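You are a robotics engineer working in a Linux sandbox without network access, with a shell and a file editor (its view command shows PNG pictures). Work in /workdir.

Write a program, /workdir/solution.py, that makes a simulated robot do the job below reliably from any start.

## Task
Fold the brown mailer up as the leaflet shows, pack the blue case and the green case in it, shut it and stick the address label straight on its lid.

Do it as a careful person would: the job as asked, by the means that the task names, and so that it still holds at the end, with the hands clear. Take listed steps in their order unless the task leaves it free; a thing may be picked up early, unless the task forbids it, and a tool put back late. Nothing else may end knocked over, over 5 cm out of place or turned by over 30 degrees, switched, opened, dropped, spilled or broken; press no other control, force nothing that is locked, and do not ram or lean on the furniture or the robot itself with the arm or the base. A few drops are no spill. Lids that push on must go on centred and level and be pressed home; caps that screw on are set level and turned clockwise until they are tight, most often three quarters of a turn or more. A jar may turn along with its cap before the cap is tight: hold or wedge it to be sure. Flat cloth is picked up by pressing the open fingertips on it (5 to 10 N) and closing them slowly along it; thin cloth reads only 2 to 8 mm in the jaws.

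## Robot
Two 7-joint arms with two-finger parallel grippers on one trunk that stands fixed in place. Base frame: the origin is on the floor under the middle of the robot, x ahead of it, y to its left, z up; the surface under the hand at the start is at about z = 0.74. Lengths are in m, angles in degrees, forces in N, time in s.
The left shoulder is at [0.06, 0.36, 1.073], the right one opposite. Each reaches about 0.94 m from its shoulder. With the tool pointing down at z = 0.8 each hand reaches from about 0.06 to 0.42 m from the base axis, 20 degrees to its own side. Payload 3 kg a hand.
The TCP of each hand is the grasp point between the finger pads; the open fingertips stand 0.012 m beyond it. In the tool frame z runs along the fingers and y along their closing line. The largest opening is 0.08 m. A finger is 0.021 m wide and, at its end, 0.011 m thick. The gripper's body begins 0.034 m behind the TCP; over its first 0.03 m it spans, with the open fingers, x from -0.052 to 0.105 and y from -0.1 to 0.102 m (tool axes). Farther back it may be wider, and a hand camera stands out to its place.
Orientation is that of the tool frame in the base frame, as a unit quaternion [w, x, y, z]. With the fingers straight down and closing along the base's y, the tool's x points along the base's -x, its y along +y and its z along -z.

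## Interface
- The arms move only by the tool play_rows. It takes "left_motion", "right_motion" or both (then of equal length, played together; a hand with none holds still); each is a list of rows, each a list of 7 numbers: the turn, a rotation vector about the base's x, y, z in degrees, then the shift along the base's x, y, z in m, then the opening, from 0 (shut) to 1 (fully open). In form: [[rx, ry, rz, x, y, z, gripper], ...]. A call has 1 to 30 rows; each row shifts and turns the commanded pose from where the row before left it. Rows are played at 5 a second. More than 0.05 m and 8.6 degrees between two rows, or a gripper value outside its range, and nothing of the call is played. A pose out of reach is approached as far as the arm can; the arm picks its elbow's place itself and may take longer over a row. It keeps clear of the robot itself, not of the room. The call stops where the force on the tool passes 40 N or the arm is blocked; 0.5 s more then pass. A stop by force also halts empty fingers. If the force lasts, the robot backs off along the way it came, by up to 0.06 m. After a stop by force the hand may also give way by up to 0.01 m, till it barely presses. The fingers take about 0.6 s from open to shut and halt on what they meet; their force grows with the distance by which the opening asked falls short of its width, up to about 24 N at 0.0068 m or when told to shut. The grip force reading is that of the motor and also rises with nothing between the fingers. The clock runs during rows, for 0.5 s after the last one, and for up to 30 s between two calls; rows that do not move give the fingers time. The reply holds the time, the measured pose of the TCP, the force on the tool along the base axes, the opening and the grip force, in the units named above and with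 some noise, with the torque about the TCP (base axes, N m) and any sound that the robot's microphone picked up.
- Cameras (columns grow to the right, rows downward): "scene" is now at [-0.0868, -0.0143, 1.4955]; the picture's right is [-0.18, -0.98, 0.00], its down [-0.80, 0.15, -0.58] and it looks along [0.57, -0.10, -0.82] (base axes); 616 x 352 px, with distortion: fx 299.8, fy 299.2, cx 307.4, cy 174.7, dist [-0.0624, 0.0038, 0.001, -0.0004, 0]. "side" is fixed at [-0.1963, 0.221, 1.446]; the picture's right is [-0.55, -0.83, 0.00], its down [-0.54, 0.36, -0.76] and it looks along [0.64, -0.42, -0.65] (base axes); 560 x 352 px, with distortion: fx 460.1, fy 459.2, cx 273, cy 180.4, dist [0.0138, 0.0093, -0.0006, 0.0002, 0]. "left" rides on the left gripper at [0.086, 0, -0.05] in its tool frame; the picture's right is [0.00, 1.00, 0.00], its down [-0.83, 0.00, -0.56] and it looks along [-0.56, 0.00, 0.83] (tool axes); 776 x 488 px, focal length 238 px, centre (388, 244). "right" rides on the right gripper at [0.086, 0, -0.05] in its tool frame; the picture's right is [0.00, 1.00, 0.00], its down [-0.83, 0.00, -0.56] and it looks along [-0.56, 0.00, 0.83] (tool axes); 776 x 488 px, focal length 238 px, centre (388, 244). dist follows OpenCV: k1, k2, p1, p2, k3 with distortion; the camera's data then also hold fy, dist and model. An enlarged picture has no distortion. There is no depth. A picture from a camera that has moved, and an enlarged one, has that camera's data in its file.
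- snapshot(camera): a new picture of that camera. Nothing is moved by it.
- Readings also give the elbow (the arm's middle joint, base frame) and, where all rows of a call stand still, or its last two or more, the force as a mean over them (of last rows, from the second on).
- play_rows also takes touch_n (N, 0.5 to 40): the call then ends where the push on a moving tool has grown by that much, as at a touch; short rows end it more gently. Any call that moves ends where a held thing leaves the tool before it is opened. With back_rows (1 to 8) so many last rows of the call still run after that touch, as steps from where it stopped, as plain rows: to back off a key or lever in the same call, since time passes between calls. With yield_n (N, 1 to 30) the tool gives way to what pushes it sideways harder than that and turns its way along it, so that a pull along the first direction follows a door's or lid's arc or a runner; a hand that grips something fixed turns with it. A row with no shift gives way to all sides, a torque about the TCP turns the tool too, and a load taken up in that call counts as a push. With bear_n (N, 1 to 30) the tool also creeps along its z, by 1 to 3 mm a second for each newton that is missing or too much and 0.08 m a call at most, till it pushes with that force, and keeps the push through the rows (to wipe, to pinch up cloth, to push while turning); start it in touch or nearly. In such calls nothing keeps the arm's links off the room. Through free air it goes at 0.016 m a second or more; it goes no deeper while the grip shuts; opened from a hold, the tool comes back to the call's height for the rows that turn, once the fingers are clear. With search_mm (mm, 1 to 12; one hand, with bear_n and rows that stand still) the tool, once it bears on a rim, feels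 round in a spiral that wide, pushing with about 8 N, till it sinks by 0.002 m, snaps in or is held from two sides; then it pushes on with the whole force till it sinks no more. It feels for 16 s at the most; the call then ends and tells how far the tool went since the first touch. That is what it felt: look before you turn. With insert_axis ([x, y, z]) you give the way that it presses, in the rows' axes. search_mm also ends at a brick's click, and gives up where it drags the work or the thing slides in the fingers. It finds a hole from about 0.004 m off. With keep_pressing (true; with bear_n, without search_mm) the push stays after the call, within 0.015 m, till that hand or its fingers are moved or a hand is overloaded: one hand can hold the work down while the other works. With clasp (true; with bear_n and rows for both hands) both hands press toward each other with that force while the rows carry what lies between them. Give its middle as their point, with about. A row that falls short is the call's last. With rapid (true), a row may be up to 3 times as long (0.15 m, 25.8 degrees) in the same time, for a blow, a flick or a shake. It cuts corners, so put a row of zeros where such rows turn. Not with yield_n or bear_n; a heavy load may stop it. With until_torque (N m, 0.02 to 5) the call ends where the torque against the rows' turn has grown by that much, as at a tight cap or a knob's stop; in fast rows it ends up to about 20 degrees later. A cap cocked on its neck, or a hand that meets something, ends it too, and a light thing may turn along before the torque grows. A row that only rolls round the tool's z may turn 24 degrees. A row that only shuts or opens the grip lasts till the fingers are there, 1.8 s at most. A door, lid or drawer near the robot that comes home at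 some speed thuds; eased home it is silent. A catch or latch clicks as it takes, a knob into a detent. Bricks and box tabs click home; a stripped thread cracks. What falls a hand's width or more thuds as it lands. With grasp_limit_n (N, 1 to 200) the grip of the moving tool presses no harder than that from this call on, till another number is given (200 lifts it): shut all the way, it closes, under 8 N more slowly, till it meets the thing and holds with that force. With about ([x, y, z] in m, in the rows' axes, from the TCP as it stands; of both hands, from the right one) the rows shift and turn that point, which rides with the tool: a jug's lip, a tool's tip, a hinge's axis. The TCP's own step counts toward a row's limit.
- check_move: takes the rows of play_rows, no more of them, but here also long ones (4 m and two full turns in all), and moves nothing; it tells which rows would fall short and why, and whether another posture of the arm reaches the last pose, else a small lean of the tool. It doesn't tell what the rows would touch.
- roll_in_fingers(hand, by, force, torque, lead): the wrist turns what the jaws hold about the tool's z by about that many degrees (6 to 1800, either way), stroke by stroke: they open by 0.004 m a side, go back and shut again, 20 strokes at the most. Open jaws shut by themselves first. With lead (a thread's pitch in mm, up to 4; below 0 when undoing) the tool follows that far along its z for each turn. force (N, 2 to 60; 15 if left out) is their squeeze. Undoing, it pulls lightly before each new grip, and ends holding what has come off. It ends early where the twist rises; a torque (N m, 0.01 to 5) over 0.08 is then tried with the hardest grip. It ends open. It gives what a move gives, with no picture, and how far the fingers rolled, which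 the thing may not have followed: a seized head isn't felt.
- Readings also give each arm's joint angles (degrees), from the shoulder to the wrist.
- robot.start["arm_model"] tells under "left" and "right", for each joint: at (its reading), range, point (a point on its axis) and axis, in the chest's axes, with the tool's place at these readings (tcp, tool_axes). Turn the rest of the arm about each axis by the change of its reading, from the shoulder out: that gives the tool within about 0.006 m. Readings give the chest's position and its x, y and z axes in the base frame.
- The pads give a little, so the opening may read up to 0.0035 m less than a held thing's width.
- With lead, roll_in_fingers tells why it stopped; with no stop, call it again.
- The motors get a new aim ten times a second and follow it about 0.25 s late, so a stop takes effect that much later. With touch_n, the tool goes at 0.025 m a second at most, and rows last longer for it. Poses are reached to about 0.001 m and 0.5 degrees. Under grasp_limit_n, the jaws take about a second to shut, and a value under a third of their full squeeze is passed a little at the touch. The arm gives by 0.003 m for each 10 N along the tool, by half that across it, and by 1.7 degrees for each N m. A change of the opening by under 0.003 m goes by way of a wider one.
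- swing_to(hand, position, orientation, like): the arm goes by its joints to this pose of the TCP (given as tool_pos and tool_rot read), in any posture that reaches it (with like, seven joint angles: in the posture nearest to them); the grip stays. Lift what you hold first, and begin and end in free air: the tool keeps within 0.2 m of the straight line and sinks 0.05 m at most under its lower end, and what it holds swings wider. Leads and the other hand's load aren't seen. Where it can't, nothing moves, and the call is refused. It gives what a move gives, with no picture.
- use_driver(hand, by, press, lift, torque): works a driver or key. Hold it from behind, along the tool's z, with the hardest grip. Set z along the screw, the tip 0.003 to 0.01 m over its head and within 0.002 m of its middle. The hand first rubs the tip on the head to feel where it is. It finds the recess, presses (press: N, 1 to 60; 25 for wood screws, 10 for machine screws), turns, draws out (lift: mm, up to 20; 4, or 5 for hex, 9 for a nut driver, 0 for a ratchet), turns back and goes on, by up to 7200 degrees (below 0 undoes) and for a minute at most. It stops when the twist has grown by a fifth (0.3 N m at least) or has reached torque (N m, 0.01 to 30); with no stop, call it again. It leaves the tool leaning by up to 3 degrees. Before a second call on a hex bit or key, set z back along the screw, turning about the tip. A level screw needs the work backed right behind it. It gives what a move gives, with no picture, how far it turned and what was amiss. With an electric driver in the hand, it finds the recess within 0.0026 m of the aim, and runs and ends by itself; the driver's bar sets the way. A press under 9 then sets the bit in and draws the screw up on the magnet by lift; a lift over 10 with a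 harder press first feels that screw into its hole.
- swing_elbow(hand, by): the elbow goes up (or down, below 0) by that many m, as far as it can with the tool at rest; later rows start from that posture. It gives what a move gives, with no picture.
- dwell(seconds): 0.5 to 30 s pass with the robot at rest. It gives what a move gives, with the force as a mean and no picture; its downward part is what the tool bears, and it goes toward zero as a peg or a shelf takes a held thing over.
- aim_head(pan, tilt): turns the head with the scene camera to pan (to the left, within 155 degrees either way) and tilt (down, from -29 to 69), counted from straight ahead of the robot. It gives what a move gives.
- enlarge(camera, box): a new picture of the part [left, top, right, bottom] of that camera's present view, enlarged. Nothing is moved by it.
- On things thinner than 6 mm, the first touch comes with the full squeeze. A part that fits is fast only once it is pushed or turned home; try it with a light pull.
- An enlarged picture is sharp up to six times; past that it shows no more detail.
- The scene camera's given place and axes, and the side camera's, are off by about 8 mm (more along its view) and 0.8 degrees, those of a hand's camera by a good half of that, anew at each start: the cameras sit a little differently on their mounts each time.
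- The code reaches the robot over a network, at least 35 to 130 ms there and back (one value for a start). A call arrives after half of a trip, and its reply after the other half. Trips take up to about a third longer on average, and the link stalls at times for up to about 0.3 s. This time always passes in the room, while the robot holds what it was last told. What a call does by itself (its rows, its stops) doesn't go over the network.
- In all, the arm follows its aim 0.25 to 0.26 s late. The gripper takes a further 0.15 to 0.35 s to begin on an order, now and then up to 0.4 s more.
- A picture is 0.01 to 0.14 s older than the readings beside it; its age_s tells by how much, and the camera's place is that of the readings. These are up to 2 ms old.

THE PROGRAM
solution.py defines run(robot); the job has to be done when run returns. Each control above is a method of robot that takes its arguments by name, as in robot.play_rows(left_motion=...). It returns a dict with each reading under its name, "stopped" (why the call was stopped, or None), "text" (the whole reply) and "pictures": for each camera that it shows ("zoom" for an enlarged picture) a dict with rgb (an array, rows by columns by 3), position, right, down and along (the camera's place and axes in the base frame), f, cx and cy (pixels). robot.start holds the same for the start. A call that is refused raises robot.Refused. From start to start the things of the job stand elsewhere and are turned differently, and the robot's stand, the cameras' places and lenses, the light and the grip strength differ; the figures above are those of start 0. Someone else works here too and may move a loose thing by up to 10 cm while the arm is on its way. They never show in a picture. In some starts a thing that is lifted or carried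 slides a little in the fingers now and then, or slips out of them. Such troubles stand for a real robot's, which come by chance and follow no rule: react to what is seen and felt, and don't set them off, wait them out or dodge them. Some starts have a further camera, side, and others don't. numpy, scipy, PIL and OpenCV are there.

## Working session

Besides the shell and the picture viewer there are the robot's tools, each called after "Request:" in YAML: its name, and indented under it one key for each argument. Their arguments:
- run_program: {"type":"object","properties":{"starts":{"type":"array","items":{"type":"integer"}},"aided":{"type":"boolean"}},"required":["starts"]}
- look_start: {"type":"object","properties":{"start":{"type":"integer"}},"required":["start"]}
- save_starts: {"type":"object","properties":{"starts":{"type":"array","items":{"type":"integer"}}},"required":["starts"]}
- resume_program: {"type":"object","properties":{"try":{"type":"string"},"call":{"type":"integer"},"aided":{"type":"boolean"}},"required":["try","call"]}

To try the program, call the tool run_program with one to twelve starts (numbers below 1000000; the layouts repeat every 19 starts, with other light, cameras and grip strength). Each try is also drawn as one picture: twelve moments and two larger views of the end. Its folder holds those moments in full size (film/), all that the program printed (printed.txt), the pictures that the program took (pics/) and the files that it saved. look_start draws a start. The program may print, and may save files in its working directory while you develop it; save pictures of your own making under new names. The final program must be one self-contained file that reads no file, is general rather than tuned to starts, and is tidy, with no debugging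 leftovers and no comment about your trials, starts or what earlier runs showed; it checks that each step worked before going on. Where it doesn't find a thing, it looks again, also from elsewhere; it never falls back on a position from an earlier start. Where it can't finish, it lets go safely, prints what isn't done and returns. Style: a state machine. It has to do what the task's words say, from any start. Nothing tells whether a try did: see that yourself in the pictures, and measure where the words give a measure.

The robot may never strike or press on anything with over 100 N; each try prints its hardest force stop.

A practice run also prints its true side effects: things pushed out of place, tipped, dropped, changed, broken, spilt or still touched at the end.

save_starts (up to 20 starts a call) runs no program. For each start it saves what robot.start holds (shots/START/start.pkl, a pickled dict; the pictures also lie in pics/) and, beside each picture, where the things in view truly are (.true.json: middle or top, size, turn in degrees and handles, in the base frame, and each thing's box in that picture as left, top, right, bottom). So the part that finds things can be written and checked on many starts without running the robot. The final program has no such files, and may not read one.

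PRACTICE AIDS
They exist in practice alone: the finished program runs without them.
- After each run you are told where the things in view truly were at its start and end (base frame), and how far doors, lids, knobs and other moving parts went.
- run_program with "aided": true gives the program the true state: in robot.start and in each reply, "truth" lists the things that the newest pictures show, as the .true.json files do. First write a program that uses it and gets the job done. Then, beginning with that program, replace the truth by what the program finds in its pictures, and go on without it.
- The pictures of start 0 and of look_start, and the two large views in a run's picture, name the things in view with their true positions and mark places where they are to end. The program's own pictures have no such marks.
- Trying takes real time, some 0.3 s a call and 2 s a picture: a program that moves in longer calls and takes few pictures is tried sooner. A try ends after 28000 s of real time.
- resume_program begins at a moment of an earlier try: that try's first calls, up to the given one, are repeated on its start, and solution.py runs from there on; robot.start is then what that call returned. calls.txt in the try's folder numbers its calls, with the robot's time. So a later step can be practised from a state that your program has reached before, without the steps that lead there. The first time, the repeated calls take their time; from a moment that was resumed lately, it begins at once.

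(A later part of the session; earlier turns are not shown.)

```bash
cd /workdir/dev; cat job.py; cat eyes.py
```

```text
# ---------------------------------------------------------------- the job

class Bench:
    """Where there is room for each stage of the work, reckoned from the mat's front right corner (m).

    The leaflet stands behind the mat, a wall and the feeder to its right, and tall fixtures beside its front left corner.
    """

    def __init__(self, front, right, label):
        near = max(0.36, np.clip(0.5, front + 0.04, front + 0.06))
        easy = max(near, 0.47)
        feeder = label.point((0, 50, 0))[1] + 0.06 * (abs(cos(label.yaw)) + abs(sin(label.yaw)))

        def place(x, from_right, yaw=-90):
            return Site(vec(x, right + from_right, TABLE), yaw)

        self.wall = right - 0.015
        self.turning = place(max(near, front + 0.085), np.interp(near, [0.36, 0.43], [0.53, 0.48]))
        self.walls = place(near, max(feeder - right + 0.23, np.interp(near, [0.36, 0.43, 0.5, 0.55], [0.55, 0.48, 0.48, 0.43])),
                           np.interp(near, [0.5, 0.55], [-90, -98]))
        nearer = max(0, near - front - 0.074)
        self.overhang = place(near - nearer, max(feeder + 0.23, self.walls.origin[1] - 1.8 * max(0, nearer - 0.02)) - right, self.walls.yaw)
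        self.ends = {"right": place(easy, np.clip(feeder - right + 0.335, 0.48, 0.555)), "left": place(easy, 0.47)}
        self.slots = [place(easy + behind, 0.755, 90) for behind in (0.155, 0.235)]
        self.fixtures = np.array([place(front + behind, 0.879).origin for behind in np.linspace(0.06, 0.13, 4)])

    def room(self, pose):
        """The gap between an upright hand and the tall fixtures, in mm."""
        outline = [(0, y, 0) for y in np.linspace(-0.09, 0.09, 7)] + [(x, 0, 0) for x in (-0.03, 0.03, 0.06, 0.09)]
        return np.linalg.norm((pose.p + outline @ pose.R.T)[:, None, :2] - self.fixtures[:, :2], axis=2).min() / MM - 33


class State(Enum):
    SURVEY = "finding the things"
    CLEAR = "clearing the cases off the work place"
    ARRANGE = "drawing the blank's front wall over the bench's edge"
    FRONT_FLAP = "raising the front wall"
    PLACE = "pushing the blank to its place"
    TUCK_FLAP = "raising the tuck flap"
    BACK_WALL = "standing the back wall up"
    FRONT_WALL = "standing the front wall up"
    RIGHT_FRONT_EAR = "folding the right front ear in"
    RIGHT_BACK_EAR = "folding the right back ear in"
    RIGHT_FLAP = "raising the right side"
    NUDGE = "setting the back wall upright"
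    RIGHT_WALL = "rolling the right side in"
    TRIM = "keeping the back wall upright"
    LEFT_FRONT_EAR = "folding the left front ear in"
    LEFT_BACK_EAR = "folding the left back ear in"
    LEFT_FLAP = "raising the left side"
    LEFT_WALL = "rolling the left side in"
    PACK = "packing the cases"
    LEFT_WING = "folding the lid's left wing"
    RIGHT_WING = "folding the lid's right wing"
    SQUARE = "setting the front wall upright"
    TUCK = "creasing the tuck"
    SHUT = "shutting the lid"
    HOME = "pressing the lid home"
    PEEL = "peeling the label off"
    LABEL = "sticking the label on"
    PRESS = "pressing the label down"
    SEAT = "making sure that the lid stays shut"
    DONE = "done"


class Job:
    """Each state does one step and checks it. It returns the state to go to, or None for the next one."""

    ATTEMPTS = 6
    VIEWPOINTS = ((0.50, 0.26, 8, -4), (0.38, 0.40, -8, 4), (0.56, 0.34, 0, 0))  # of the hands (m) and the head (degrees)

    def __init__(self, robot):
        self.robot, self.hands = robot, Hands(robot)
        self.eyes = Eyes(robot, self.hands)
        left, right = self.left, self.right = [Worker(self.hands, self.eyes, hand) for hand in HANDS]
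        self.troubles = Trouble, robot.Refused
        self.viewpoints = cycle(self.VIEWPOINTS)
        self.bench = self.label = None
        self.packed = []
        self.attempt = 0
        self.steps = {
            State.SURVEY: self.survey, State.CLEAR: self.clear, State.ARRANGE: lambda: self.arrange(self.bench.overhang, 9),
            State.FRONT_FLAP: self.raise_front, State.PLACE: lambda: self.arrange(self.bench.walls, 25), State.TUCK_FLAP: self.raise_tuck,
            State.BACK_WALL: self.stand_back_wall, State.FRONT_WALL: self.stand_front_wall,
            State.RIGHT_FRONT_EAR: partial(self.fold_ear, right, -1), State.RIGHT_BACK_EAR: partial(self.fold_ear, right, 1),
            State.RIGHT_FLAP: partial(self.raise_side, right), State.NUDGE: self.nudge,
            State.RIGHT_WALL: partial(self.roll_side, right), State.TRIM: self.trim,
            State.LEFT_FRONT_EAR: partial(self.fold_ear, left, -1), State.LEFT_BACK_EAR: partial(self.fold_ear, left, 1),
            State.LEFT_FLAP: partial(self.raise_side, left), State.LEFT_WALL: partial(self.roll_side, left),
            State.PACK: self.pack, State.LEFT_WING: partial(self.fold_wing, left), State.RIGHT_WING: partial(self.fold_wing, right),
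            State.SQUARE: self.square, State.TUCK: self.crease_tuck, State.SHUT: self.shut, State.HOME: self.press_home,
            State.PEEL: self.peel_label, State.LABEL: self.stick_label, State.PRESS: self.press_label, State.SEAT: self.seat_lid}

    def run(self, state=State.SURVEY):
        order, entered = list(State), []
        while state is not State.DONE and entered.count(state) < self.ATTEMPTS:
            entered.append(state)
            self.attempt = entered.count(state)
            try:
                state = self.steps[state]() or order[order.index(state) + 1]
                self.eyes.settle()
            except self.troubles as trouble:
                print(f"Trouble {state.value}: {trouble}")
                with suppress(*self.troubles):
                    self.recover(trouble)
        self.withdraw()
        left_over = [step.value for step in order[order.index(state):-1]]
        print("Not done: " + "; ".join(left_over) if left_over else "The mailer is folded, packed, shut and labelled.")

    def recover(self, trouble):
        for worker in (self.left, self.right):
            if not worker.holding:
                worker.draw_off()
        if isinstance(trouble, Lost):
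            self.look_elsewhere()

    def look_elsewhere(self):
        ahead, aside, *head = next(self.viewpoints)
        self.left.rest(ahead, aside)
        self.right.rest(ahead, aside)
        self.eyes.turn_head(*head)
        if self.bench:
            self.eyes.recover_mailer()

    def withdraw(self):
        self.right.carries_label = False
        for worker in (self.left, self.right):
            try:
                worker.rest()
            except self.troubles:
                with suppress(*self.troubles):
                    worker.draw_off()

    def expect(self, name, least):
        self.eyes.check_mailer()
        if self.eyes.angles[name] < least:
            raise Trouble(f"the {name} stands at only {self.eyes.angles[name]:.0f} degrees")

    def by_attempt(self, *choices):
        return choices[(self.attempt - 1) % len(choices)]

    def steady(self, worker, part=None):
        """Has the other hand hold the mailer for this one: by that part, or else the left hand by its flap and the right by its wall."""
        holder, usual = (self.left, "flap") if worker is self.right else (self.right, "wall")
        worker.let_go()
        if holder.holding == "base":
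            worker.rest()
        holder.hold(part or usual)

    # ---- making room

    def survey(self):
        if self.attempt == 1:
            self.left.rest()
            self.right.rest()
        self.eyes.survey()
        self.bench = Bench(*self.eyes.mat * MM, self.eyes.label)
        self.hands.arms["right"].wall = self.bench.wall

    def take_case(self, colour, offsets, goal):
        """Takes the case in a grip that leaves the hand room and lets it go on to the goal. Returns the grip's offset."""
        with suppress(Lost):
            self.eyes.find_case(colour)
        case, arm = self.eyes.cases[colour], self.hands.arms["left"]

        def way(heading, offset):
            pose, later = (site.grip((offset, 0, z), DOWN, OUTWARD, 0) for site, z in ((Site(case.origin, heading), 3), (goal, 50)))
            return [self.left.overhead(pose), pose, later, self.left.overhead(later)]

        def find():
            seen = self.eyes.find_case(colour)
            if np.linalg.norm(seen.origin - case.origin) > 20 * MM:
                raise Trouble(f"the {colour} case has been moved")
            return Site(seen.origin, heading + wrap(seen.yaw - heading, 180))

        grips = [(heading, offset) for heading in (case.yaw, case.yaw + 180) for offset in offsets]
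        for heading, offset in sorted(grips, key=lambda grip: abs(grip[1]) / 20 - min(self.bench.room(way(*grip)[1]), 20) - 2 * sin(grip[0])):
            if arm.postures(way(heading, offset)):
                self.left.take_case(Site(case.origin, heading), find, offset, way(heading, offset)[2])
                return offset
        raise Trouble(f"the {colour} case is out of reach")

    def clear(self):
        def distance(colour, slot):
            return np.linalg.norm(self.eyes.cases[colour].origin - slot.origin)

        def waiting():
            return [colour for colour in CASES if min(distance(colour, slot) for slot in self.bench.slots) > 12 * MM]

        def room(move):
            colour, slot = move
            other = self.eyes.cases[CASES[colour == CASES[0]]]
            return min(np.linalg.norm(other.point((x, 0, 0)) - slot.point((y, 0, 0))) for x in (-23, 23) for y in (-23, 0, 23))

        for _ in CASES:
            if waiting():
                colour, slot = max(((colour, slot) for colour in waiting() for slot in self.bench.slots), key=room)
                self.left.park_case(slot, self.take_case(colour, (0, -36, 36), slot), self.bench.room)
                self.eyes.cases[colour] = slot
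                self.eyes.find_case(colour)
        if waiting():
            raise Trouble("a case is not where it was put")

    def arrange(self, goal, within):
        """Drags and turns the blank to that site, within so many mm."""
        self.eyes.check_mailer()
        for _ in range(10):
            by = wrap(goal.yaw - self.eyes.site.yaw)
            shift = (self.bench.turning if abs(by) > 35 else goal).point(MIDDLE) - self.eyes.site.point(MIDDLE)
            if abs(shift[0]) < within * MM and abs(shift[1]) < max(12, within) * MM and abs(by) < 3 + within / 9:
                return
            for worker in (self.left, self.right):
                if worker.holding or worker is self.left and np.linalg.norm(shift) > 60 * MM:
                    worker.rest()
            if np.linalg.norm(shift) > 60 * MM:
                ahead = np.clip(0.45 - self.eyes.site.point(MIDDLE)[0] - shift[0] / 2, 0, 0.07)
                drag(self.hands, self.eyes, {self.right: vec(ahead, 0, 0) - unit(shift) * 30 * MM}, shift / DRAGGED, 0)
            else:
                most = self.by_attempt(70, 45, 30)
                by = np.clip(by / DRAGGED, -most, most)
                apart = turn(UP, -by / 2 - 10) @ vec(0, 0.105, 0)
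                drag(self.hands, self.eyes, {self.right: -apart, self.left: apart}, shift / DRAGGED, by)
        raise Trouble("the blank does not come to its place")

    def make_room(self, worker):
        """Draws the mailer by its left flap to where this hand has room at its end."""
        goal = self.bench.ends[worker.hand]
        for _ in range(3):
            shift = goal.origin - self.eyes.site.origin
            if abs(shift[0]) < 20 * MM and -20 * MM < shift[1] * worker.side < 8 * MM and abs(wrap(goal.yaw - self.eyes.site.yaw)) < 7:
                return
            self.left.let_go()
            self.right.rest()
            self.left.draw(goal)

    # ---- folding

    def lifter(self):
        """The hand that has room to raise the front wall and the tuck; the other one pins the base down."""
        lifter, holder = (self.left, self.right) if self.bench.walls.origin[0] < 0.4 else (self.right, self.left)
        if holder.holding != "base":
            lifter.rest()
        holder.hold("base")
        return lifter

    def raise_front(self):
        lifter = self.lifter()
        if np.linalg.norm(self.eyes.site.origin - self.bench.overhang.origin) > 25 * MM:
            return State.ARRANGE
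        lifter.raise_flap(FRONT_WALL, self.by_attempt(7, 9, 5.5, 12))
        self.expect("front wall", 22)

    def raise_tuck(self):
        """At first the lid rises with the tuck; each lift weakens the tuck's crease, till it takes the whole bend."""
        for newtons in self.by_attempt((5, 6.5, 6.5), (4, 8, 5)):
            self.lifter().raise_flap(TUCK_FLAP, newtons)
            self.eyes.check_mailer()
            if self.eyes.angles["tuck flap"] > 22:
                return
        raise Trouble("the tuck flap did not stay up")

    def stand_back_wall(self):
        self.steady(self.right)
        if self.eyes.angles["back wall"] < 50:
            if self.eyes.angles["tuck flap"] < 16:
                return State.TUCK_FLAP
            self.right.draw_back_wall()
            self.expect("back wall", 50)
        self.right.crease_wall(1)
        self.expect("back wall", 72)

    def stand_front_wall(self):
        self.make_room(self.right)
        self.steady(self.right)
        self.right.crease_wall(-1)
        self.expect("front wall", 72)

    def fold_ear(self, worker, end):
        if end < 0:
            self.make_room(worker)
        self.steady(worker)
        worker.fold_ear(end)
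        self.expect(f"{worker.hand} {'back' if end > 0 else 'front'} ear", 70)

    def raise_side(self, worker):
        self.steady(worker)
        for again in (False, True):
            worker.raise_flap(SIDE_FLAP, *self.by_attempt((4, GENTLE), (5, GENTLE), (4, BRISK)), coax=again or worker is self.left)
            self.eyes.check_mailer()
            if sum(worker.side_angles()) > 24:
                return
        raise Trouble("the side flap did not stay up")

    def nudge(self):
        """The first side catches both walls by their ears, so these have to be nearly upright then."""
        self.steady(self.right)
        self.right.nudge_back_wall()
        self.expect("back wall", 76 if self.attempt < 3 else 60)

    def roll_side(self, worker):
        self.steady(worker)
        clicked = worker.roll_side()
        self.eyes.check_mailer()
        if not clicked and sum(worker.side_angles()) < 255:
            raise Trouble("the tab did not click home")

    def trim(self):
        if self.eyes.angles["back wall"] < 80:
            self.nudge()

    # ---- packing, shutting, labelling

    def pack(self):
        def in_box():
            return self.eyes.share_in_box(colour) > 0.65

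        for colour in CASES[len(self.packed):]:
            self.steady(self.left)
            if self.attempt == 1 or not in_box():
                self.take_case(colour, (0,), self.left.site)
                self.left.pack_case()
                if not in_box():
                    raise Trouble(f"the {colour} case is not in the box")
< truncated lines 326-378 >
...           self.eyes.find_label()
            return State.PEEL

    def press_label(self):
        self.right.press_label(self.label)

    def seat_lid(self):
        """Working on the lid slides it back and loosens the tuck. The back wall and the label's height show whether it is home again."""
        self.right.press_lid(-22)
        self.right.rest()
        self.eyes.check_mailer()
        if self.eyes.slopes()[1] < 150:
            return State.SHUT
        _, rise = self.eyes.find_stuck_label()
        if rise > 1 or self.eyes.angles["back wall"] < 88.5:
            raise Trouble("the lid stands ajar")


def run(robot):
    Job(robot).run()

CHAINS = [("front wall",), ("back wall", "lid", "tuck flap")] + [
    tuple(f"{hand} {part}" for part in parts) for hand in HANDS
    for parts in (("front ear",), ("back ear",), ("outer wall", "wall top", "inner wall"), ("lid wing",))]


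def around(value, reach, step):
    return value + np.arange(-reach, reach + step / 2, step)


def site_of(state):
    return Site(vec(*state[:2] * MM, TABLE), wrap(state[2]))


class Eyes:
    """Finds the things in the pictures and keeps track of the mailer's place and folds."""

    MAT = vec(408, 800)
    MAILER = mailer_model()
    CASE = slab(*CASE_SIZE[:2], 0, CASE_SIZE[2])
    FED_LABEL, HELD_LABEL, STUCK_LABEL = (Sheet(50, 3 * LABEL_THIRD, z) for z in (FEEDER_Z, 0, RIM_Z))

    def __init__(self, robot, hands):
        self.robot, self.hands = robot, hands
        self.cameras = Cameras()
        self.scene = None
        self.balance = {camera: np.ones(3, np.float32) for camera in Cameras.NAMES}
        self.mat = self.site = self.label = None
        self.cases = {}
        self.angles = dict.fromkeys(self.MAILER.names[1:], 0.0)
        self.bent = set()
        self.ranges = {}

    # ---- pictures

    def picture(self, camera, about, radius):
        """A hand camera's picture, or the scene camera's enlarged about a point."""
        if camera != "scene" or about is None:
            return self.robot.snapshot(camera=camera)["pictures"][camera]
        inward = self.scene.inward(about)
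        half = self.scene.size / self.scene.size[0] * self.scene.f * radius / inward[2]
        middle = np.clip(self.scene.pixels(inward), 20, self.scene.size - 20)
        box = np.r_[np.maximum(middle - half, 0), np.minimum(middle + half, self.scene.size)]
        return self.robot.enlarge(camera="scene", box=box.astype(int).tolist())["pictures"]["zoom"]

    def views(self, cameras, about=None, radius=320):
        views = [View(camera, self.picture(camera, about, radius), self.cameras.errors[self.cameras.columns(camera)], robot_solids(self.hands, camera))
                 for camera in cameras]
        for view in views:
            view.rgb *= self.balance[view.camera]
        return views

    def turn_head(self, left, down):
        """Turns the head by that much from where it looked at the start."""
        pan, tilt = self.robot.start["head pan, tilt"]
        self.robot.aim_head(pan=pan + left, tilt=min(68, tilt + down))
        self.scene, = self.views(["scene"])

    @staticmethod
    def look_for(views, colour):
        for view in views:
            red, green, blue = cv2.split(view.rgb + 4)
            if colour == "brown":
                view.look_for(red - 1.43 * blue, 0.09 * blue + 2)
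                continue
            shade = np.minimum(blue - 1.5 * red, 3 * (blue - green)) if colour == "blue" else np.minimum(green - 1.57 * red, 3 * (green - blue))
            outlines, _ = cv2.findContours((shade > 0).astype(np.uint8), cv2.RETR_EXTERNAL, cv2.CHAIN_APPROX_SIMPLE)
            printed = cv2.erode(cv2.drawContours(np.zeros(shade.shape, np.uint8), outlines, -1, 1, cv2.FILLED), None) > 0
            view.look_for(np.where(printed, np.maximum(shade, 8), shade), 0.09 * red + 2)

    # ---- the work place

    def find_mat(self, view):
        """The grey mat's front right corner, by the step to the bench's warmer colour."""
        xs, ys = np.arange(80, 1100, 4.0), np.arange(-750, 520, 4.0)
        table = block(xs, ys, [0]).reshape(len(xs), len(ys), 3)
        rgb = cv2.GaussianBlur(view.at(view.rgb, table), (0, 0), 0.6) + 4
        warmth = np.log(rgb[..., 0] / rgb[..., 2])
        deep, long = (self.MAT / 4).astype(int)
        rows, columns, step = len(xs) - deep, len(ys) - long, np.float32([[1, 0, 0, 0, -1]])
        front, back, right, left = (cv2.boxFilter(np.exp(-((cv2.filter2D(warmth, -1, kernel) - 0.17) / 0.1) ** 2), -1, size, anchor=(0, 0))
                                    for kernel, size in ((step.T, (long, 1)), (-step.T, (long, 1)), (step, (1, deep)), (-step, (1, deep))))
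        score = front[:rows, :columns] + back[deep:, :columns] + right[:rows, :columns] + left[:rows, long:]
        if score.max() < 1:
            raise Lost("the mat is not in sight")
        row, column = np.unravel_index(score.argmax(), score.shape)
        self.mat = vec(xs[row], ys[column])

    def over_mat(self, step, margin):
        return [np.arange(start + margin, start + size - margin, step) for start, size in zip(self.mat, self.MAT)]

    def take_balance(self, views):
        """Scales each camera's colours so that the mat is grey."""
        mat = block(*self.over_mat(10, 20), [0])
        for view in views:
            rgb = view.at(view.rgb, mat)[view.at(view.robot_depth, mat) > 9e3] + 1
            if len(rgb) < 100:
                raise Lost(f"the {view.camera} camera does not see the mat")
            ratios = rgb[:, 1:2] / rgb
            warmth = np.log(ratios[:, 2] / ratios[:, 0])
            gains = np.median(ratios[warmth < np.percentile(warmth, 25) + 0.1], axis=0)
            view.rgb *= gains
            self.balance[view.camera] *= gains

    def survey(self):
        """Finds the mat, the flat blank, the cases and the label."""
        views = self.views(Cameras.NAMES)
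        self.scene = views[-1]
        self.find_mat(self.scene)
        self.take_balance(views)
        self.look_for(views, "brown")
        self.site = site_of(search(views, *self.over_mat(16, 30), np.arange(0, 360, 8), self.MAILER.faces[:, 1:], self.MAILER.surround)[0])
        self.fit_mailer(views)
        self.find_mat(self.scene)
        for colour in CASES:
            self.fit_case(views, colour, self.over_mat(10, -100))
        self.fit_fed_label(views)

    # ---- the mailer

    def state(self, site, angles):
        return vec(*site.origin[:2] / MM, site.yaw, *angles.values())

    def foresee(self, goals, mishaps=()):
        """Tells to which angles creases are being bent, and where a mishap may leave them. Until `settle`, each look weighs all between."""
        for name, angle in [*goals.items(), *dict(mishaps).items()]:
            passed = (*self.ranges.get(name, ()), self.angles[name], angle)
            self.ranges[name] = min(passed), max(passed)
            self.bent.add(name)
        self.angles.update(goals)

    def foresee_move(self, about, shift, by):
        """Tells that the mailer was turned about that point and shifted."""
        origin = about + shift + turn(UP, by) @ (self.site.origin - about)
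        self.site = Site(vec(*origin[:2], TABLE), wrap(self.site.yaw + by))

    def settle(self):
        self.ranges = {}

    def likeliest_folds(self, views, site):
        """Tries the foreseen creases at all angles on their way, those of the same flap together."""
        def candidates(name):
            low, high = self.ranges[name]
            return [self.angles[name], *(angle for angle in np.linspace(low, high, 1 + int(np.ceil((high - low) / 15))) if abs(angle - self.angles[name]) > 7)]

        def support(trial):
            solids = self.MAILER.solids(self.state(site, {**angles, **trial}))
            changes = [abs(angle - self.angles[name]) for name, angle in trial.items()]
            return sum(view.support(solids) for view in views) - 2 * sum(changes) - 120 * any(changes)

        angles = dict(self.angles)
        for chain in CHAINS:
            names = [name for name in chain if name in self.ranges]
            if names:
                angles.update(max((dict(zip(names, choice)) for choice in product(*map(candidates, names))), key=support))
        return angles

    def fit_from(self, views, site):
        spread = vec(20, 20, 8, *[8 if name in self.ranges else 3 if name in self.bent else 0.4 for name in self.angles])
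        for _ in range(3):
            state = self.state(site, self.likeliest_folds(views, site))
            fit = self.cameras.fit(views, self.MAILER, state, spread)
            site = site_of(fit.state)
            if not self.ranges or abs(fit.state - state)[:3].max() < 1.5:
                break
        return fit

    def fit_mailer(self, views):
        """Follows the mailer from where it was last; if that doesn't fit the pictures, seeks it farther off."""
        fit = self.fit_from(views, self.site)
        if fit.matched < 0.7:
            x, y, yaw = self.state(self.site, {})
            surface = self.MAILER.surface(self.state(site_of(np.zeros(3)), self.angles))
            place, _ = search(views, around(x, 140, 10), around(y, 140, 10), around(yaw, 84, 6), surface)
            fit = max(fit, self.fit_from(views, site_of(place)), key=lambda fit: fit.matched)
        if fit.matched < 0.45:
            raise Lost("the mailer is not seen as it should be")
        if fit.matched > 0.88:
            self.cameras.learn(fit)
            self.cameras.correct(views)
        self.site = site_of(fit.state)
        self.angles = {name: angle if name in self.bent else 0.0 for name, angle in zip(self.angles, fit.state[3:])}

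    def check_mailer(self):
        views = self.views(Cameras.NAMES, on_table(self.site.point((0, 30, 50))))
        self.look_for(views, "brown")
        self.fit_mailer(views)
        return views

    def recover_mailer(self):
        """Looks for the mailer; if it isn't seen as expected, tries other angles for all creases that were ever bent."""
        try:
            self.check_mailer()
        except Lost:
            for change in (-45, 30):
                self.foresee({}, {name: self.angles[name] + change for name in self.bent})
            self.check_mailer()

    def slopes(self):
        return self.angles["back wall"], self.angles["back wall"] + self.angles["lid"]

    # ---- cases and label

    def fit_case(self, views, colour, region):
        self.look_for(views, colour)
        place, score = search(views, *region, np.arange(0, 180, 15), self.CASE.faces[::2, 1:], 1.15 * self.CASE.surround - UP * 10)
        fit = self.cameras.fit(views, self.CASE, place, vec(20, 20, 15), (16, 10, 6, 4, 3))
        if score * len(views) < 1 or fit.matched < 0.3:
            raise Lost(f"the {colour} case is not in sight")
        self.cases[colour] = site_of(fit.state)

    def find_case(self, colour):
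        """Seeks a case near where it was last, then all over the mat."""
        last = on_table(self.cases[colour].origin)
        try:
            self.fit_case(self.views(("left", "scene"), last), colour, [around(value, 120, 10) for value in last[:2]])
        except Lost:
            self.fit_case(self.views(Cameras.NAMES), colour, self.over_mat(10, -100))
        return self.cases[colour]

    def share_in_box(self, colour):
        """How much of a case's top shows that colour inside the box, in the camera that sees most of it."""
        views = self.check_mailer()
        self.look_for(views, colour)
        x, y, yaw = self.state(self.site, {})
        top = self.CASE.faces[:, 1:] * 0.85 + UP * (CARD + 2.4)
        return max(search([view], around(x, 16, 4), around(y, 16, 4), [yaw], top + UP * below)[1] for view in views for below in (0, CASE_SIZE[2]))

    def fit_label(self, views, model, region, around_it, unsure=0.1, least=0.0):
        """Finds the label as a patch that is brighter than the points around it, then its rim by a level just under its own brightness.

        Returns its site and by how much it lies too high. `unsure` is how far off its height may be, `least` the contrast that it must have.
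        """
        papers = []
        for view in views:
            line = 3 * view.f / np.linalg.norm(view.position - vec(region[0].mean(), region[1].mean(), FEEDER_Z))
            papers.append(cv2.morphologyEx(view.rgb[..., 2] + 4, cv2.MORPH_CLOSE, np.ones([2 * int(line) + 1] * 2)))
            view.evidence = np.where(view.robot_depth < 1e4, 0, np.log(papers[-1] / np.median(papers[-1])))
        place, contrast = search(views, *region, model.faces[:, 1:], around_it)
        place = np.r_[place, 0]
        for view, paper in zip(views, papers):
            level = np.percentile(view.at(paper, model.surface(place), 255), 70)
            view.look_for(paper - 0.86 * level, 0.05 * level)
        fit = self.cameras.fit(views, model, place, vec(12, 12, 10, unsure), (10, 7, 5, 3, 3))
        if contrast < least or fit.matched < 0.55:
            raise Lost("the label is not in sight")
        return site_of(fit.state), fit.state[3]

    def fit_fed_label(self, views):
        feeder = np.vstack([block((-40, -20, 0, 20, 40), (50, 65, 80), [FEEDER_Z]), self.FED_LABEL.surround])
        region = self.over_mat(6, -60)[0], self.mat[1] + np.arange(0, 330, 6), np.arange(-160, -15, 10)
        self.label, _ = self.fit_label(views, self.FED_LABEL, region, feeder)

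    def find_label(self):
        self.fit_fed_label(self.views(("right", "scene"), on_table(self.label.point((0, 0, FEEDER_Z))), 200))
        return self.label

    def label_still_fed(self):
        before = self.label
        try:
            return np.linalg.norm(self.find_label().origin - before.origin) < 10 * MM
        except Lost:
            return False

    def find_held_label(self, hand, yaw):
        """The label's site between the pads: from the fingertips, with y along the fingers. `yaw` is how it is expected to be turned."""
        tips, axes = hand.backed(-TIP).p, hand.R[:, [0, 2, 1]] * [-1, 1, 1]
        view, = self.views(["scene"], on_table(tips), 110)
        view.picture = view.picture | {axis: view.picture[axis] @ axes for axis in ("right", "down", "along")}
        view.picture["position"] = (view.picture["position"] - tips) @ axes + UP * TABLE
        self.cameras.correct([view])
        region = around(0, 33, 3), around(18, 15, 3), around(yaw, 25, 5)
        return self.fit_label([view], self.HELD_LABEL, region, self.HELD_LABEL.surround, unsure=1.5, least=0.28)[0]

    def label_place(self):
        return Site(self.site.point((LABEL_X, WALL * cos(self.angles["back wall"]), 0)), self.site.yaw)

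    def find_stuck_label(self):
        views = self.check_mailer()
        x, y, yaw = self.state(self.label_place(), {})
        region = around(x, 24, 3), around(y, 40, 4), around(yaw, 20, 5)
        return self.fit_label(views, self.STUCK_LABEL, region, block((-36, 36), (-25, 0, 25), [RIM_Z]), unsure=10, least=0.28)
```

```bash
cd /workdir/dev; sed -n 322,382p job.py; ls ../runs/083_start5 ../runs/083_start5/pics ../runs/083_start7/pics; cat ../runs/083_start5/calls.txt | cut -c1-200 | tail -30; cat ../runs/083_start7/calls.txt | cut -c1-200 | tail -30
```

```text
                self.take_case(colour, (0,), self.left.site)
                self.left.pack_case()
                if not in_box():
                    raise Trouble(f"the {colour} case is not in the box")
            self.packed.append(colour)

    def fold_wing(self, worker):
        self.steady(worker, "wall's front" if worker is self.right else "wall")
        worker.fold_wing()
        self.expect(f"{worker.hand} lid wing", 86 if self.attempt < 3 else 75)

    def square(self):
        """Only an upright front wall holds the tuck."""
        if self.eyes.angles["front wall"] < 82:
            self.steady(self.right, "wall's edge")
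            self.right.square_front_wall()
            self.expect("front wall", 80 if self.attempt < 3 else 0)

    def crease_tuck(self):
        self.steady(self.right, "wall's edge")
        self.right.crease_tuck()
        self.expect("tuck flap", 35)

    def shut(self):
        self.steady(self.right, "wall's edge")
        if self.eyes.slopes()[1] < 150:
            if self.eyes.slopes()[1] > 118:
                self.right.reopen_lid()
            self.right.tuck_in(self.by_attempt(110, 117, 123))
            self.expect("lid", 150 - self.eyes.slopes()[0])

    def press_home(self):
        self.steady(self.right, "wall's edge")
        self.right.press_lid()
        self.eyes.check_mailer()
        if self.eyes.slopes()[1] < 150:
            return State.SHUT
        if self.eyes.slopes()[1] < 168:
            raise Trouble("the lid does not go home")

    def peel_label(self):
        self.left.rest()
        if not self.label and not self.right.carries_label:
            self.right.take_label(self.eyes.find_label)
        self.right.rest()
        if self.eyes.label_still_fed():
            self.right.carries_label = False
            raise Trouble("the label is still on the feeder")

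    def stick_label(self):
        if self.right.carries_label:
            self.right.lay_label()
        self.right.rest()
        try:
            self.label, _ = self.eyes.find_stuck_label()
        except Lost:
            self.eyes.find_label()
            return State.PEEL

    def press_label(self):
        self.right.press_label(self.label)
../runs/083_start5:
calls.txt
film
film.png
log.txt
pics
printed.txt
solution.py

../runs/083_start5/pics:
000_left.json
000_left.png
000_right.json
000_right.png
000_scene.json
000_scene.png
000_side.json
000_side.png
006_left.json
006_left.png
007_right.json
007_right.png
008_scene.json
008_scene.png
009_right.json
009_right.png
011_zoom.json
011_zoom.png
015_right.json
015_right.png
016_zoom.json
016_zoom.png

../runs/083_start7/pics:
000_left.json
000_left.png
000_right.json
000_right.png
000_scene.json
000_scene.png
000_side.json
000_side.png
006_left.json
006_left.png
007_right.json
007_right.png
008_scene.json
008_scene.png
009_right.json
009_right.png
011_zoom.json
011_zoom.png
015_right.json
015_right.png
016_zoom.json
016_zoom.png
019_right.json
019_right.png
020_zoom.json
020_zoom.png
034_zoom.json
034_zoom.png
035_right.json
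035_right.png
038_right.json
038_right.png
1 1.0 s play_rows
2 3.9 s swing_to
3 4.8 s play_rows
4 6.8 s swing_to
5 6.9 s snapshot
6 6.9 s snapshot
7 7.0 s snapshot
8 14.9 s snapshot
9 15.0 s enlarge
10 22.3 s play_rows
11 27.0 s swing_to
12 27.1 s snapshot
13 27.1 s enlarge
1 1.0 s play_rows
2 3.6 s swing_to
3 4.8 s play_rows
4 6.8 s swing_to
5 6.9 s snapshot
6 7.1 s snapshot
7 7.2 s snapshot
8 15.5 s snapshot
9 15.7 s enlarge
10 22.3 s play_rows
11 26.0 s swing_to
12 26.1 s snapshot
13 26.2 s enlarge
14 28.2 s play_rows
15 28.3 s snapshot
16 28.4 s enlarge
17 31.8 s play_rows
18 34.8 s play_rows
19 39.0 s play_rows
20 42.2 s play_rows
21 43.2 s play_rows
22 44.2 s play_rows
23 47.1 s swing_to
24 49.2 s swing_to
25 54.0 s swing_to
26 54.1 s enlarge
27 54.2 s snapshot
28 56.2 s play_rows
29 56.4 s snapshot
```

```bash
cd /workdir/dev; cat core.py kin.py
```

```text
"""Folds the mailer up, packs the two cases in it, shuts it and sticks the address label on its lid.

`Job` is the state machine. `Eyes` fits models of the things to the pictures, `Worker` holds the moves of one hand,
and `Hands` and `Arm` play them. Places on the bench are in m, places on a thing in mm, angles in degrees.
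"""
import re
from contextlib import suppress
from dataclasses import dataclass
from enum import Enum
from functools import partial
from itertools import cycle, product

import cv2
import numpy as np
from scipy.linalg import block_diag
from scipy.optimize import least_squares
from scipy.spatial.transform import Rotation

MM = 1e-3
UP = np.array([0.0, 0.0, 1.0])
HANDS = ("left", "right")
TABLE = 0.74
FULL_OPENING = 80.0
TIP = 12.0      # mm from the TCP to the fingertips
GIVE = 0.3      # mm by which the arm gives for each newton along the tool
FINGER = 11.0   # mm, thickness of a fingertip


class Trouble(Exception):
    """A step did not go as it should."""


class Lost(Trouble):
    """A thing is not seen."""


# ---------------------------------------------------------------- geometry

def vec(*values):
    return np.array(values, float)


def unit(v):
    return np.asarray(v, float) / np.linalg.norm(v)


def cos(degrees):
    return np.cos(np.radians(degrees))


def sin(degrees):
    return np.sin(np.radians(degrees))


def wrap(degrees, period=360):
    return (degrees + period / 2) % period - period / 2


def turn(axis, degrees):
    return Rotation.from_rotvec(unit(axis) * degrees, degrees=True).as_matrix()


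def turn_between(start, end):
    return Rotation.from_matrix(end @ start.T).as_rotvec(degrees=True)


@dataclass
class Pose:
    """A hand: its TCP (m), its axes and its opening (mm)."""
    p: np.ndarray
    R: np.ndarray
    width: float

    def shifted(self, by):
        return Pose(self.p + by, self.R, self.width)

    def raised(self, mm):
        return self.shifted(UP * mm * MM)

    def backed(self, mm):
        return self.shifted(-self.R[:, 2] * mm * MM)

    def opened(self, width):
        return Pose(self.p, self.R, width)

    def toward(self, goal, part):
        spin = Rotation.from_rotvec(turn_between(self.R, goal.R) * part, degrees=True).as_matrix()
        return Pose(self.p + (goal.p - self.p) * part, spin @ self.R, goal.width)


@dataclass
class Site:
    """Axes on the table, in mm. With side = -1, x is mirrored, so one path serves both ends of the mailer."""
    origin: np.ndarray
    yaw: float
    side: int = 1

    def facing(self, side):
        return Site(self.origin, self.yaw, side)

    def vector(self, v):
        return turn(UP, self.yaw) @ (np.asarray(v, float) * [self.side, 1, 1])

    def point(self, at):
        return self.origin + self.vector(at) * MM

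    def grip(self, at, along, camera, width, toward=None, by=0.0):
        """The pose with the fingers along `along` and the fingertips' middle at `at`.

        With `toward`, it is the point `by` mm to that side on the closing line that lies at `at`.
        """
        z = unit(self.vector(along))
        y = unit(np.cross(z, self.vector(camera)))
        p = self.point(at) - z * TIP * MM
        if toward is not None:
            p = p - y * np.sign(y @ self.vector(toward)) * by * MM
        return Pose(p, np.column_stack([np.cross(y, z), y, z]), width)


DOWN, FRONT, BACK, INWARD, OUTWARD = vec(0, 0, -1), vec(0, -1, 0), vec(0, 1, 0), vec(-1, 0, 0), vec(1, 0, 0)


def leaning(toward, degrees):
    """The fingers' direction for a hand that leans over to that side."""
    return DOWN * cos(degrees) - unit(toward) * sin(degrees)


# ---------------------------------------------------------------- motion

class Hands:
    """Plays paths of poses and keeps track of what each hand was last told."""

    def __init__(self, robot):
        self.robot = robot
        self.reply = robot.start if "left_tool_pos" in robot.start else robot.dwell(seconds=0.5)
        self.aim = {hand: self.measured(hand) for hand in HANDS}
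        self.arms = {hand: Arm(hand, robot.start["arm_model"][hand], self.reply) for hand in HANDS}
        self.heard = ""

    def measured(self, hand):
        w, x, y, z = self.reply[hand + "_tool_rot"]
        return Pose(np.array(self.reply[hand + "_tool_pos"]), Rotation.from_quat([x, y, z, w]).as_matrix(),
                    self.width(hand))

    def width(self, hand):
        return float(np.clip(self.reply[hand + "_gripper_width"] / MM, 0, FULL_OPENING))

    def force(self, hand):
        return np.array(self.reply[hand + "_force"])

    def joints(self, hand):
        return np.radians(self.reply[hand + "_joint angles"])

    def take_over(self, hand):
        self.aim[hand] = self.measured(hand).opened(self.aim[hand].width)

    def steps(self, paths, step, swing):
        """Cuts the hands' paths into equally many steps of at most `step` mm and `swing` degrees."""
        poses = {hand: [self.aim[hand]] for hand in paths}
        for goals in zip(*paths.values()):
            legs = [(done, done[-1], goal) for done, goal in zip(poses.values(), goals)]
            size = max(max(np.linalg.norm(goal.p - last.p) / MM / step, np.linalg.norm(turn_between(last.R, goal.R)) / swing) for _, last, goal in legs)
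            count = max(1, int(np.ceil(size - 1e-6)))
            for done, last, goal in legs:
                done += [last.toward(goal, part) for part in np.arange(1, count + 1) / count]
        return poses

    def fell_short(self):
        misses = re.findall(r"short by ([\d.]+) m and ([\d.]+) degrees", self.reply["text"])
        return "out of reach" in self.reply["text"] and (not misses or any(float(way) > 3 * MM or float(angle) > 2 for way, angle in misses))

    def play(self, paths, step=45, swing=8, rest=0, patience=4, **options):
        """Plays the hands' paths together. Returns why they were stopped, or None.

        Card that shifts in the fingers stops a call as if it had been dropped; `patience` is how often to go on then.
        """
        poses = {hand: path + path[-1:] * rest for hand, path in self.steps(paths, step, swing).items()}
        for first in range(0, len(next(iter(poses.values()))) - 1, 30):
            parts = {hand: path[first:first + 31] for hand, path in poses.items()}
            rows = {hand + "_motion": [np.r_[turn_between(a.R, b.R), b.p - a.p, np.clip(b.width / FULL_OPENING, 0, 1)].tolist()
                                       for a, b in zip(part, part[1:])] for hand, part in parts.items()}
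            self.reply = self.robot.play_rows(**rows, **options)
            self.heard += self.reply["text"]
            for hand, part in parts.items():
                self.aim[hand] = part[-1].shifted(self.aim[hand].p - part[0].p)
            stopped = self.reply["stopped"]
            if stopped or self.fell_short():
                for hand in HANDS:
                    self.take_over(hand)
                row = re.search(r"in row (\d+)", stopped or "")
                if row and "left the tool" in stopped and patience:
                    return self.play({hand: path[first + int(row[1]):] for hand, path in poses.items()}, patience=patience - 1, **options)
                return stopped or "out of reach"
            for hand in paths if "bear_n" in options else ():
                aim = self.aim[hand]
                axis = vec(*options.get("insert_axis", aim.R[:, 2]))
                crept = (self.measured(hand).p - aim.p - GIVE * MM * self.force(hand)) @ axis
                self.aim[hand] = aim.shifted(axis * crept)
        return None

    def move_both(self, paths, **options):
        """Plays paths that have to run to their end."""
        stopped = self.play(paths, **options)
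        if stopped:
            raise Trouble(f"the {' and '.join(paths)} hand was stopped: {stopped}")

    def move(self, hand, *path, **options):
        self.move_both({hand: path}, **options)

    def swing(self, hand, pose, *later):
        """Goes to a pose by the joints, into a posture from which the hand can go straight on through the later poses."""
        if not any(self.swing_into(hand, pose, posture) for _, posture in self.arms[hand].postures([pose, *later])):
            raise Trouble(f"the {hand} hand finds no way to its place")

    def swing_into(self, hand, pose, posture):
        """Swings clear of the wall and of the other arm, if need be at a place beside the pose. Tells whether there was a way."""
        arm, other = self.arms[hand], HANDS[hand == "left"]
        outward, now = vec(0, 1 if hand == "left" else -1, 0), self.joints(hand)
        room = min(-3, arm.wall_gap(now) - 5), min(35, arm.gap(now, self.arms[other], self.joints(other)) - 5)

        def clear(way, gap=room[1]):
            return way is not None and all(arm.wall_gap(q) > room[0] and arm.gap(q, self.arms[other], self.joints(other)) > gap for q in way)

        for aside in (0, 0.07, -0.07, 0.14, -0.14, 0.21):
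            goal, now = pose.shifted(outward * aside), self.joints(hand)
            level = Pose(goal.p, self.aim[hand].R, self.aim[hand].width)
            last_leg = arm.follow(posture, [goal])
            if not clear(last_leg, 0):
                continue
            if not clear(np.linspace(now, last_leg[-1], 12)):
                first_leg = arm.follow(now, [level])
                if not clear(first_leg, 0) or not clear(np.linspace(first_leg[-1], last_leg[-1], 12)):
                    continue
                self.move(hand, level)
            if self.swing_in_parts(hand, goal, last_leg[-1]):
                if aside:
                    self.move(hand, pose)
                return True
        return False

    def swing_in_parts(self, hand, pose, angles, halvings=5):
        """With a load, a long swing may be refused where its halves aren't. They are tried if the way doesn't dip."""
        if self.swing_to(hand, pose, angles):
            return True
        way = np.linspace(self.joints(hand), angles, 9)
        poses = [self.arms[hand].chain(q)[0] for q in way]
        dip = min(poses[0].p[2], poses[-1].p[2]) - min(passed.p[2] for passed in poses)
        return halvings > 0 and dip < 20 * MM and all(
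            self.swing_in_parts(hand, *stop, halvings - 1) for stop in ((poses[4], way[4]), (pose, angles)))

    def swing_to(self, hand, pose, angles):
        x, y, z, w = Rotation.from_matrix(pose.R).as_quat()
        try:
            self.reply = self.robot.swing_to(hand=hand, position=pose.p.tolist(), orientation=[w, x, y, z], like=np.degrees(angles).tolist())
        except self.robot.Refused:
            return False
        self.aim[hand] = pose.opened(self.aim[hand].width)
        if self.reply["stopped"]:
            self.take_over(hand)
            raise Trouble(f"the {hand} hand was stopped: {self.reply['stopped']}")
        return True


class Arm:
    """Kinematics of one arm, used to choose postures with the elbow up, off the joints' limits and off the wall."""

    EASY = np.radians([0, 0, 15, 110, 0, 70, -45])
    WEIGHTS = vec(0.15, 0.1, 0.3, 0, 0.2, 0.1, 0.1)
    MARGINS = np.radians([25, 25, 25, 15, 25, 25, 25])
    WALL_MARGIN = 0.06

    def __init__(self, hand, model, reply):
        self.wall = -np.inf
        chest, axes = np.array(reply["chest position"]), np.array(reply["chest axes"]).T
        self.at = np.radians(model["at"])
        self.low, self.high = np.radians(model["range"]).T
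        self.points = chest + np.array(model["point"]) @ axes.T
        self.axes = np.array([unit(axes @ axis) for axis in model["axis"]])
        self.tcp = chest + axes @ model["tcp"]
        self.tool = Rotation.from_matrix(axes @ np.array(model["tool_axes"]).T).as_matrix()
        self.cover(1 if hand == "right" else -1)

    def cover(self, side):
        """Covers the arm with balls; each is moved by the joints before its link."""
        points, axes = self.points, self.axes
        wrist = points[5] - axes[5] * ((points[5] - points[4]) @ axes[5])
        forearm = axes[4] * np.sign(axes[4] @ (wrist - points[3]))
        bulge = axes[5] * side

        def tool(*at):
            return self.tcp + self.tool @ at

        rods = [(2, points[1], points[2], 0.06), (3, points[3] - 0.06 * axes[3], points[3] + 0.06 * axes[3], 0.06),
                (4, wrist - 0.33 * forearm, wrist - 0.2 * forearm, 0.06), (5, wrist - 0.2 * forearm + 0.07 * bulge, wrist + 0.085 * bulge, 0.045),
                (5, wrist + 0.06 * bulge, wrist, 0.052), (6, wrist, tool(0, 0, -0.21), 0.052), (7, tool(0, 0, -0.25), tool(0, 0, -0.13), 0.045),
                (7, tool(0, -0.078, -0.07), tool(0, 0.078, -0.07), 0.035), (7, tool(-0.038, 0, -0.065), tool(0.095, 0, -0.067), 0.02)]
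        self.links = np.repeat([link for link, *_ in rods], 7)
        self.centres = np.vstack([np.linspace(a, b, 7) for _, a, b, _ in rods])
        self.radii = np.repeat([radius for *_, radius in rods], 7)

    def chain(self, q):
        """The tool's pose, the balls' centres, and the joints' points and axes at these angles."""
        turns, shifts = [np.eye(3)], [np.zeros(3)]
        for point, step in zip(self.points, Rotation.from_rotvec(self.axes * (q - self.at)[:, None]).as_matrix()):
            shifts.append(shifts[-1] + turns[-1] @ (point - step @ point))
            turns.append(turns[-1] @ step)
        turns, shifts = np.array(turns), np.array(shifts)
        return (Pose(turns[7] @ self.tcp + shifts[7], turns[7] @ self.tool, 0),
                np.einsum("nij,nj->ni", turns[self.links], self.centres) + shifts[self.links],
                np.einsum("nij,nj->ni", turns[:7], self.points) + shifts[:7], np.einsum("nij,nj->ni", turns[:7], self.axes))

    def balls(self, q):
        return self.chain(q)[1]

    def discomfort(self, q, balls):
        """How far a posture is from the easy one, and how near to the joints' limits and to the wall."""
        return (self.WEIGHTS * (q - self.EASY), 3 * np.maximum(0, self.MARGINS - np.minimum(q - self.low, self.high - q)),
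                15 * np.maximum(0, self.wall + self.WALL_MARGIN + self.radii - balls[:, 1]) * (self.links < 7))

    def strain(self, q):
        return np.sum(np.concatenate(self.discomfort(q, self.balls(q))) ** 2)

    def solve(self, pose, seed):
        """A comfortable posture near `seed` that reaches the pose, or None."""
        moved = np.arange(7) < self.links[:, None]

        def residuals(q):
            tool, balls, _, _ = self.chain(q)
            return np.concatenate([(tool.p - pose.p) * 300, np.radians(turn_between(pose.R, tool.R)) * 60, [q[2] - seed[2]], *self.discomfort(q, balls)])

        def slopes(q):
            tool, balls, points, axes = self.chain(q)
            _, crowded, walled = self.discomfort(q, balls)
            sideways = np.cross(axes, balls[:, None] - points)[..., 1] * moved * (walled > 0)[:, None]
            return np.vstack([np.cross(axes, tool.p - points).T * 300, axes.T * 60, np.eye(7)[2], np.diag(self.WEIGHTS),
                              3 * np.diag((crowded > 0) * np.sign(2 * q - self.low - self.high)), -15 * sideways])

        fit = least_squares(residuals, np.clip(seed, self.low + 0.07, self.high - 0.07), slopes,
                            bounds=(self.low + 0.06, self.high - 0.06), max_nfev=40, ftol=1e-3)
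        return fit.x if np.linalg.norm(fit.fun[:6]) < 0.5 else None

    def follow(self, q, path):
        """The postures on the way from pose to pose with the least motion, or None if the arm can't follow."""
        way = [q]
        for pose in path:
            for _ in range(60):
                tool, _, points, axes = self.chain(way[-1])
                error = np.r_[pose.p - tool.p, np.radians(turn_between(tool.R, pose.R)) / 4]
                size = np.linalg.norm(error)
                if size < 2 * MM:
                    break
                slopes = np.vstack([np.cross(axes, tool.p - points).T, axes.T / 4])
                way.append(np.clip(way[-1] + np.linalg.pinv(slopes) @ error * min(1, 0.025 / size), self.low + 0.05, self.high - 0.05))
            else:
                return None
        return way

    def postures(self, path):
        """The postures in which to begin a path, each after the worst strain on the way, the best first."""
        found = []
        for key in {1, len(path) // 2, len(path) - 1} if len(path) > 1 else {0}:
            for elbow, twist, roll in ((0, 0, -140), (-10, 0, -45), (30, 0, -45), (0, 0, 60), (10, 110, -45), (10, -70, -140)):
                q = self.solve(path[key], np.radians([20, 20, elbow, 110, twist, 55, roll]))
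                before = q is not None and self.follow(q, path[:key][::-1])
                after = before and self.follow(q, path[key + 1:])
                if after:
                    found.append((max(self.strain(passed) for passed in before + after), before[-1]))
        return sorted(found, key=lambda posture: posture[0])

    def effort(self, path):
        return min((strain for strain, _ in self.postures(path)), default=np.inf)

    def wall_gap(self, q):
        return ((self.balls(q)[:, 1] - self.radii).min() - self.wall) / MM

    def gap(self, q, other, other_q):
        """The least distance to the other arm, in mm."""
        return (np.linalg.norm(self.balls(q)[:, None] - other.balls(other_q), axis=2) - self.radii[:, None] - other.radii).min() / MM
```

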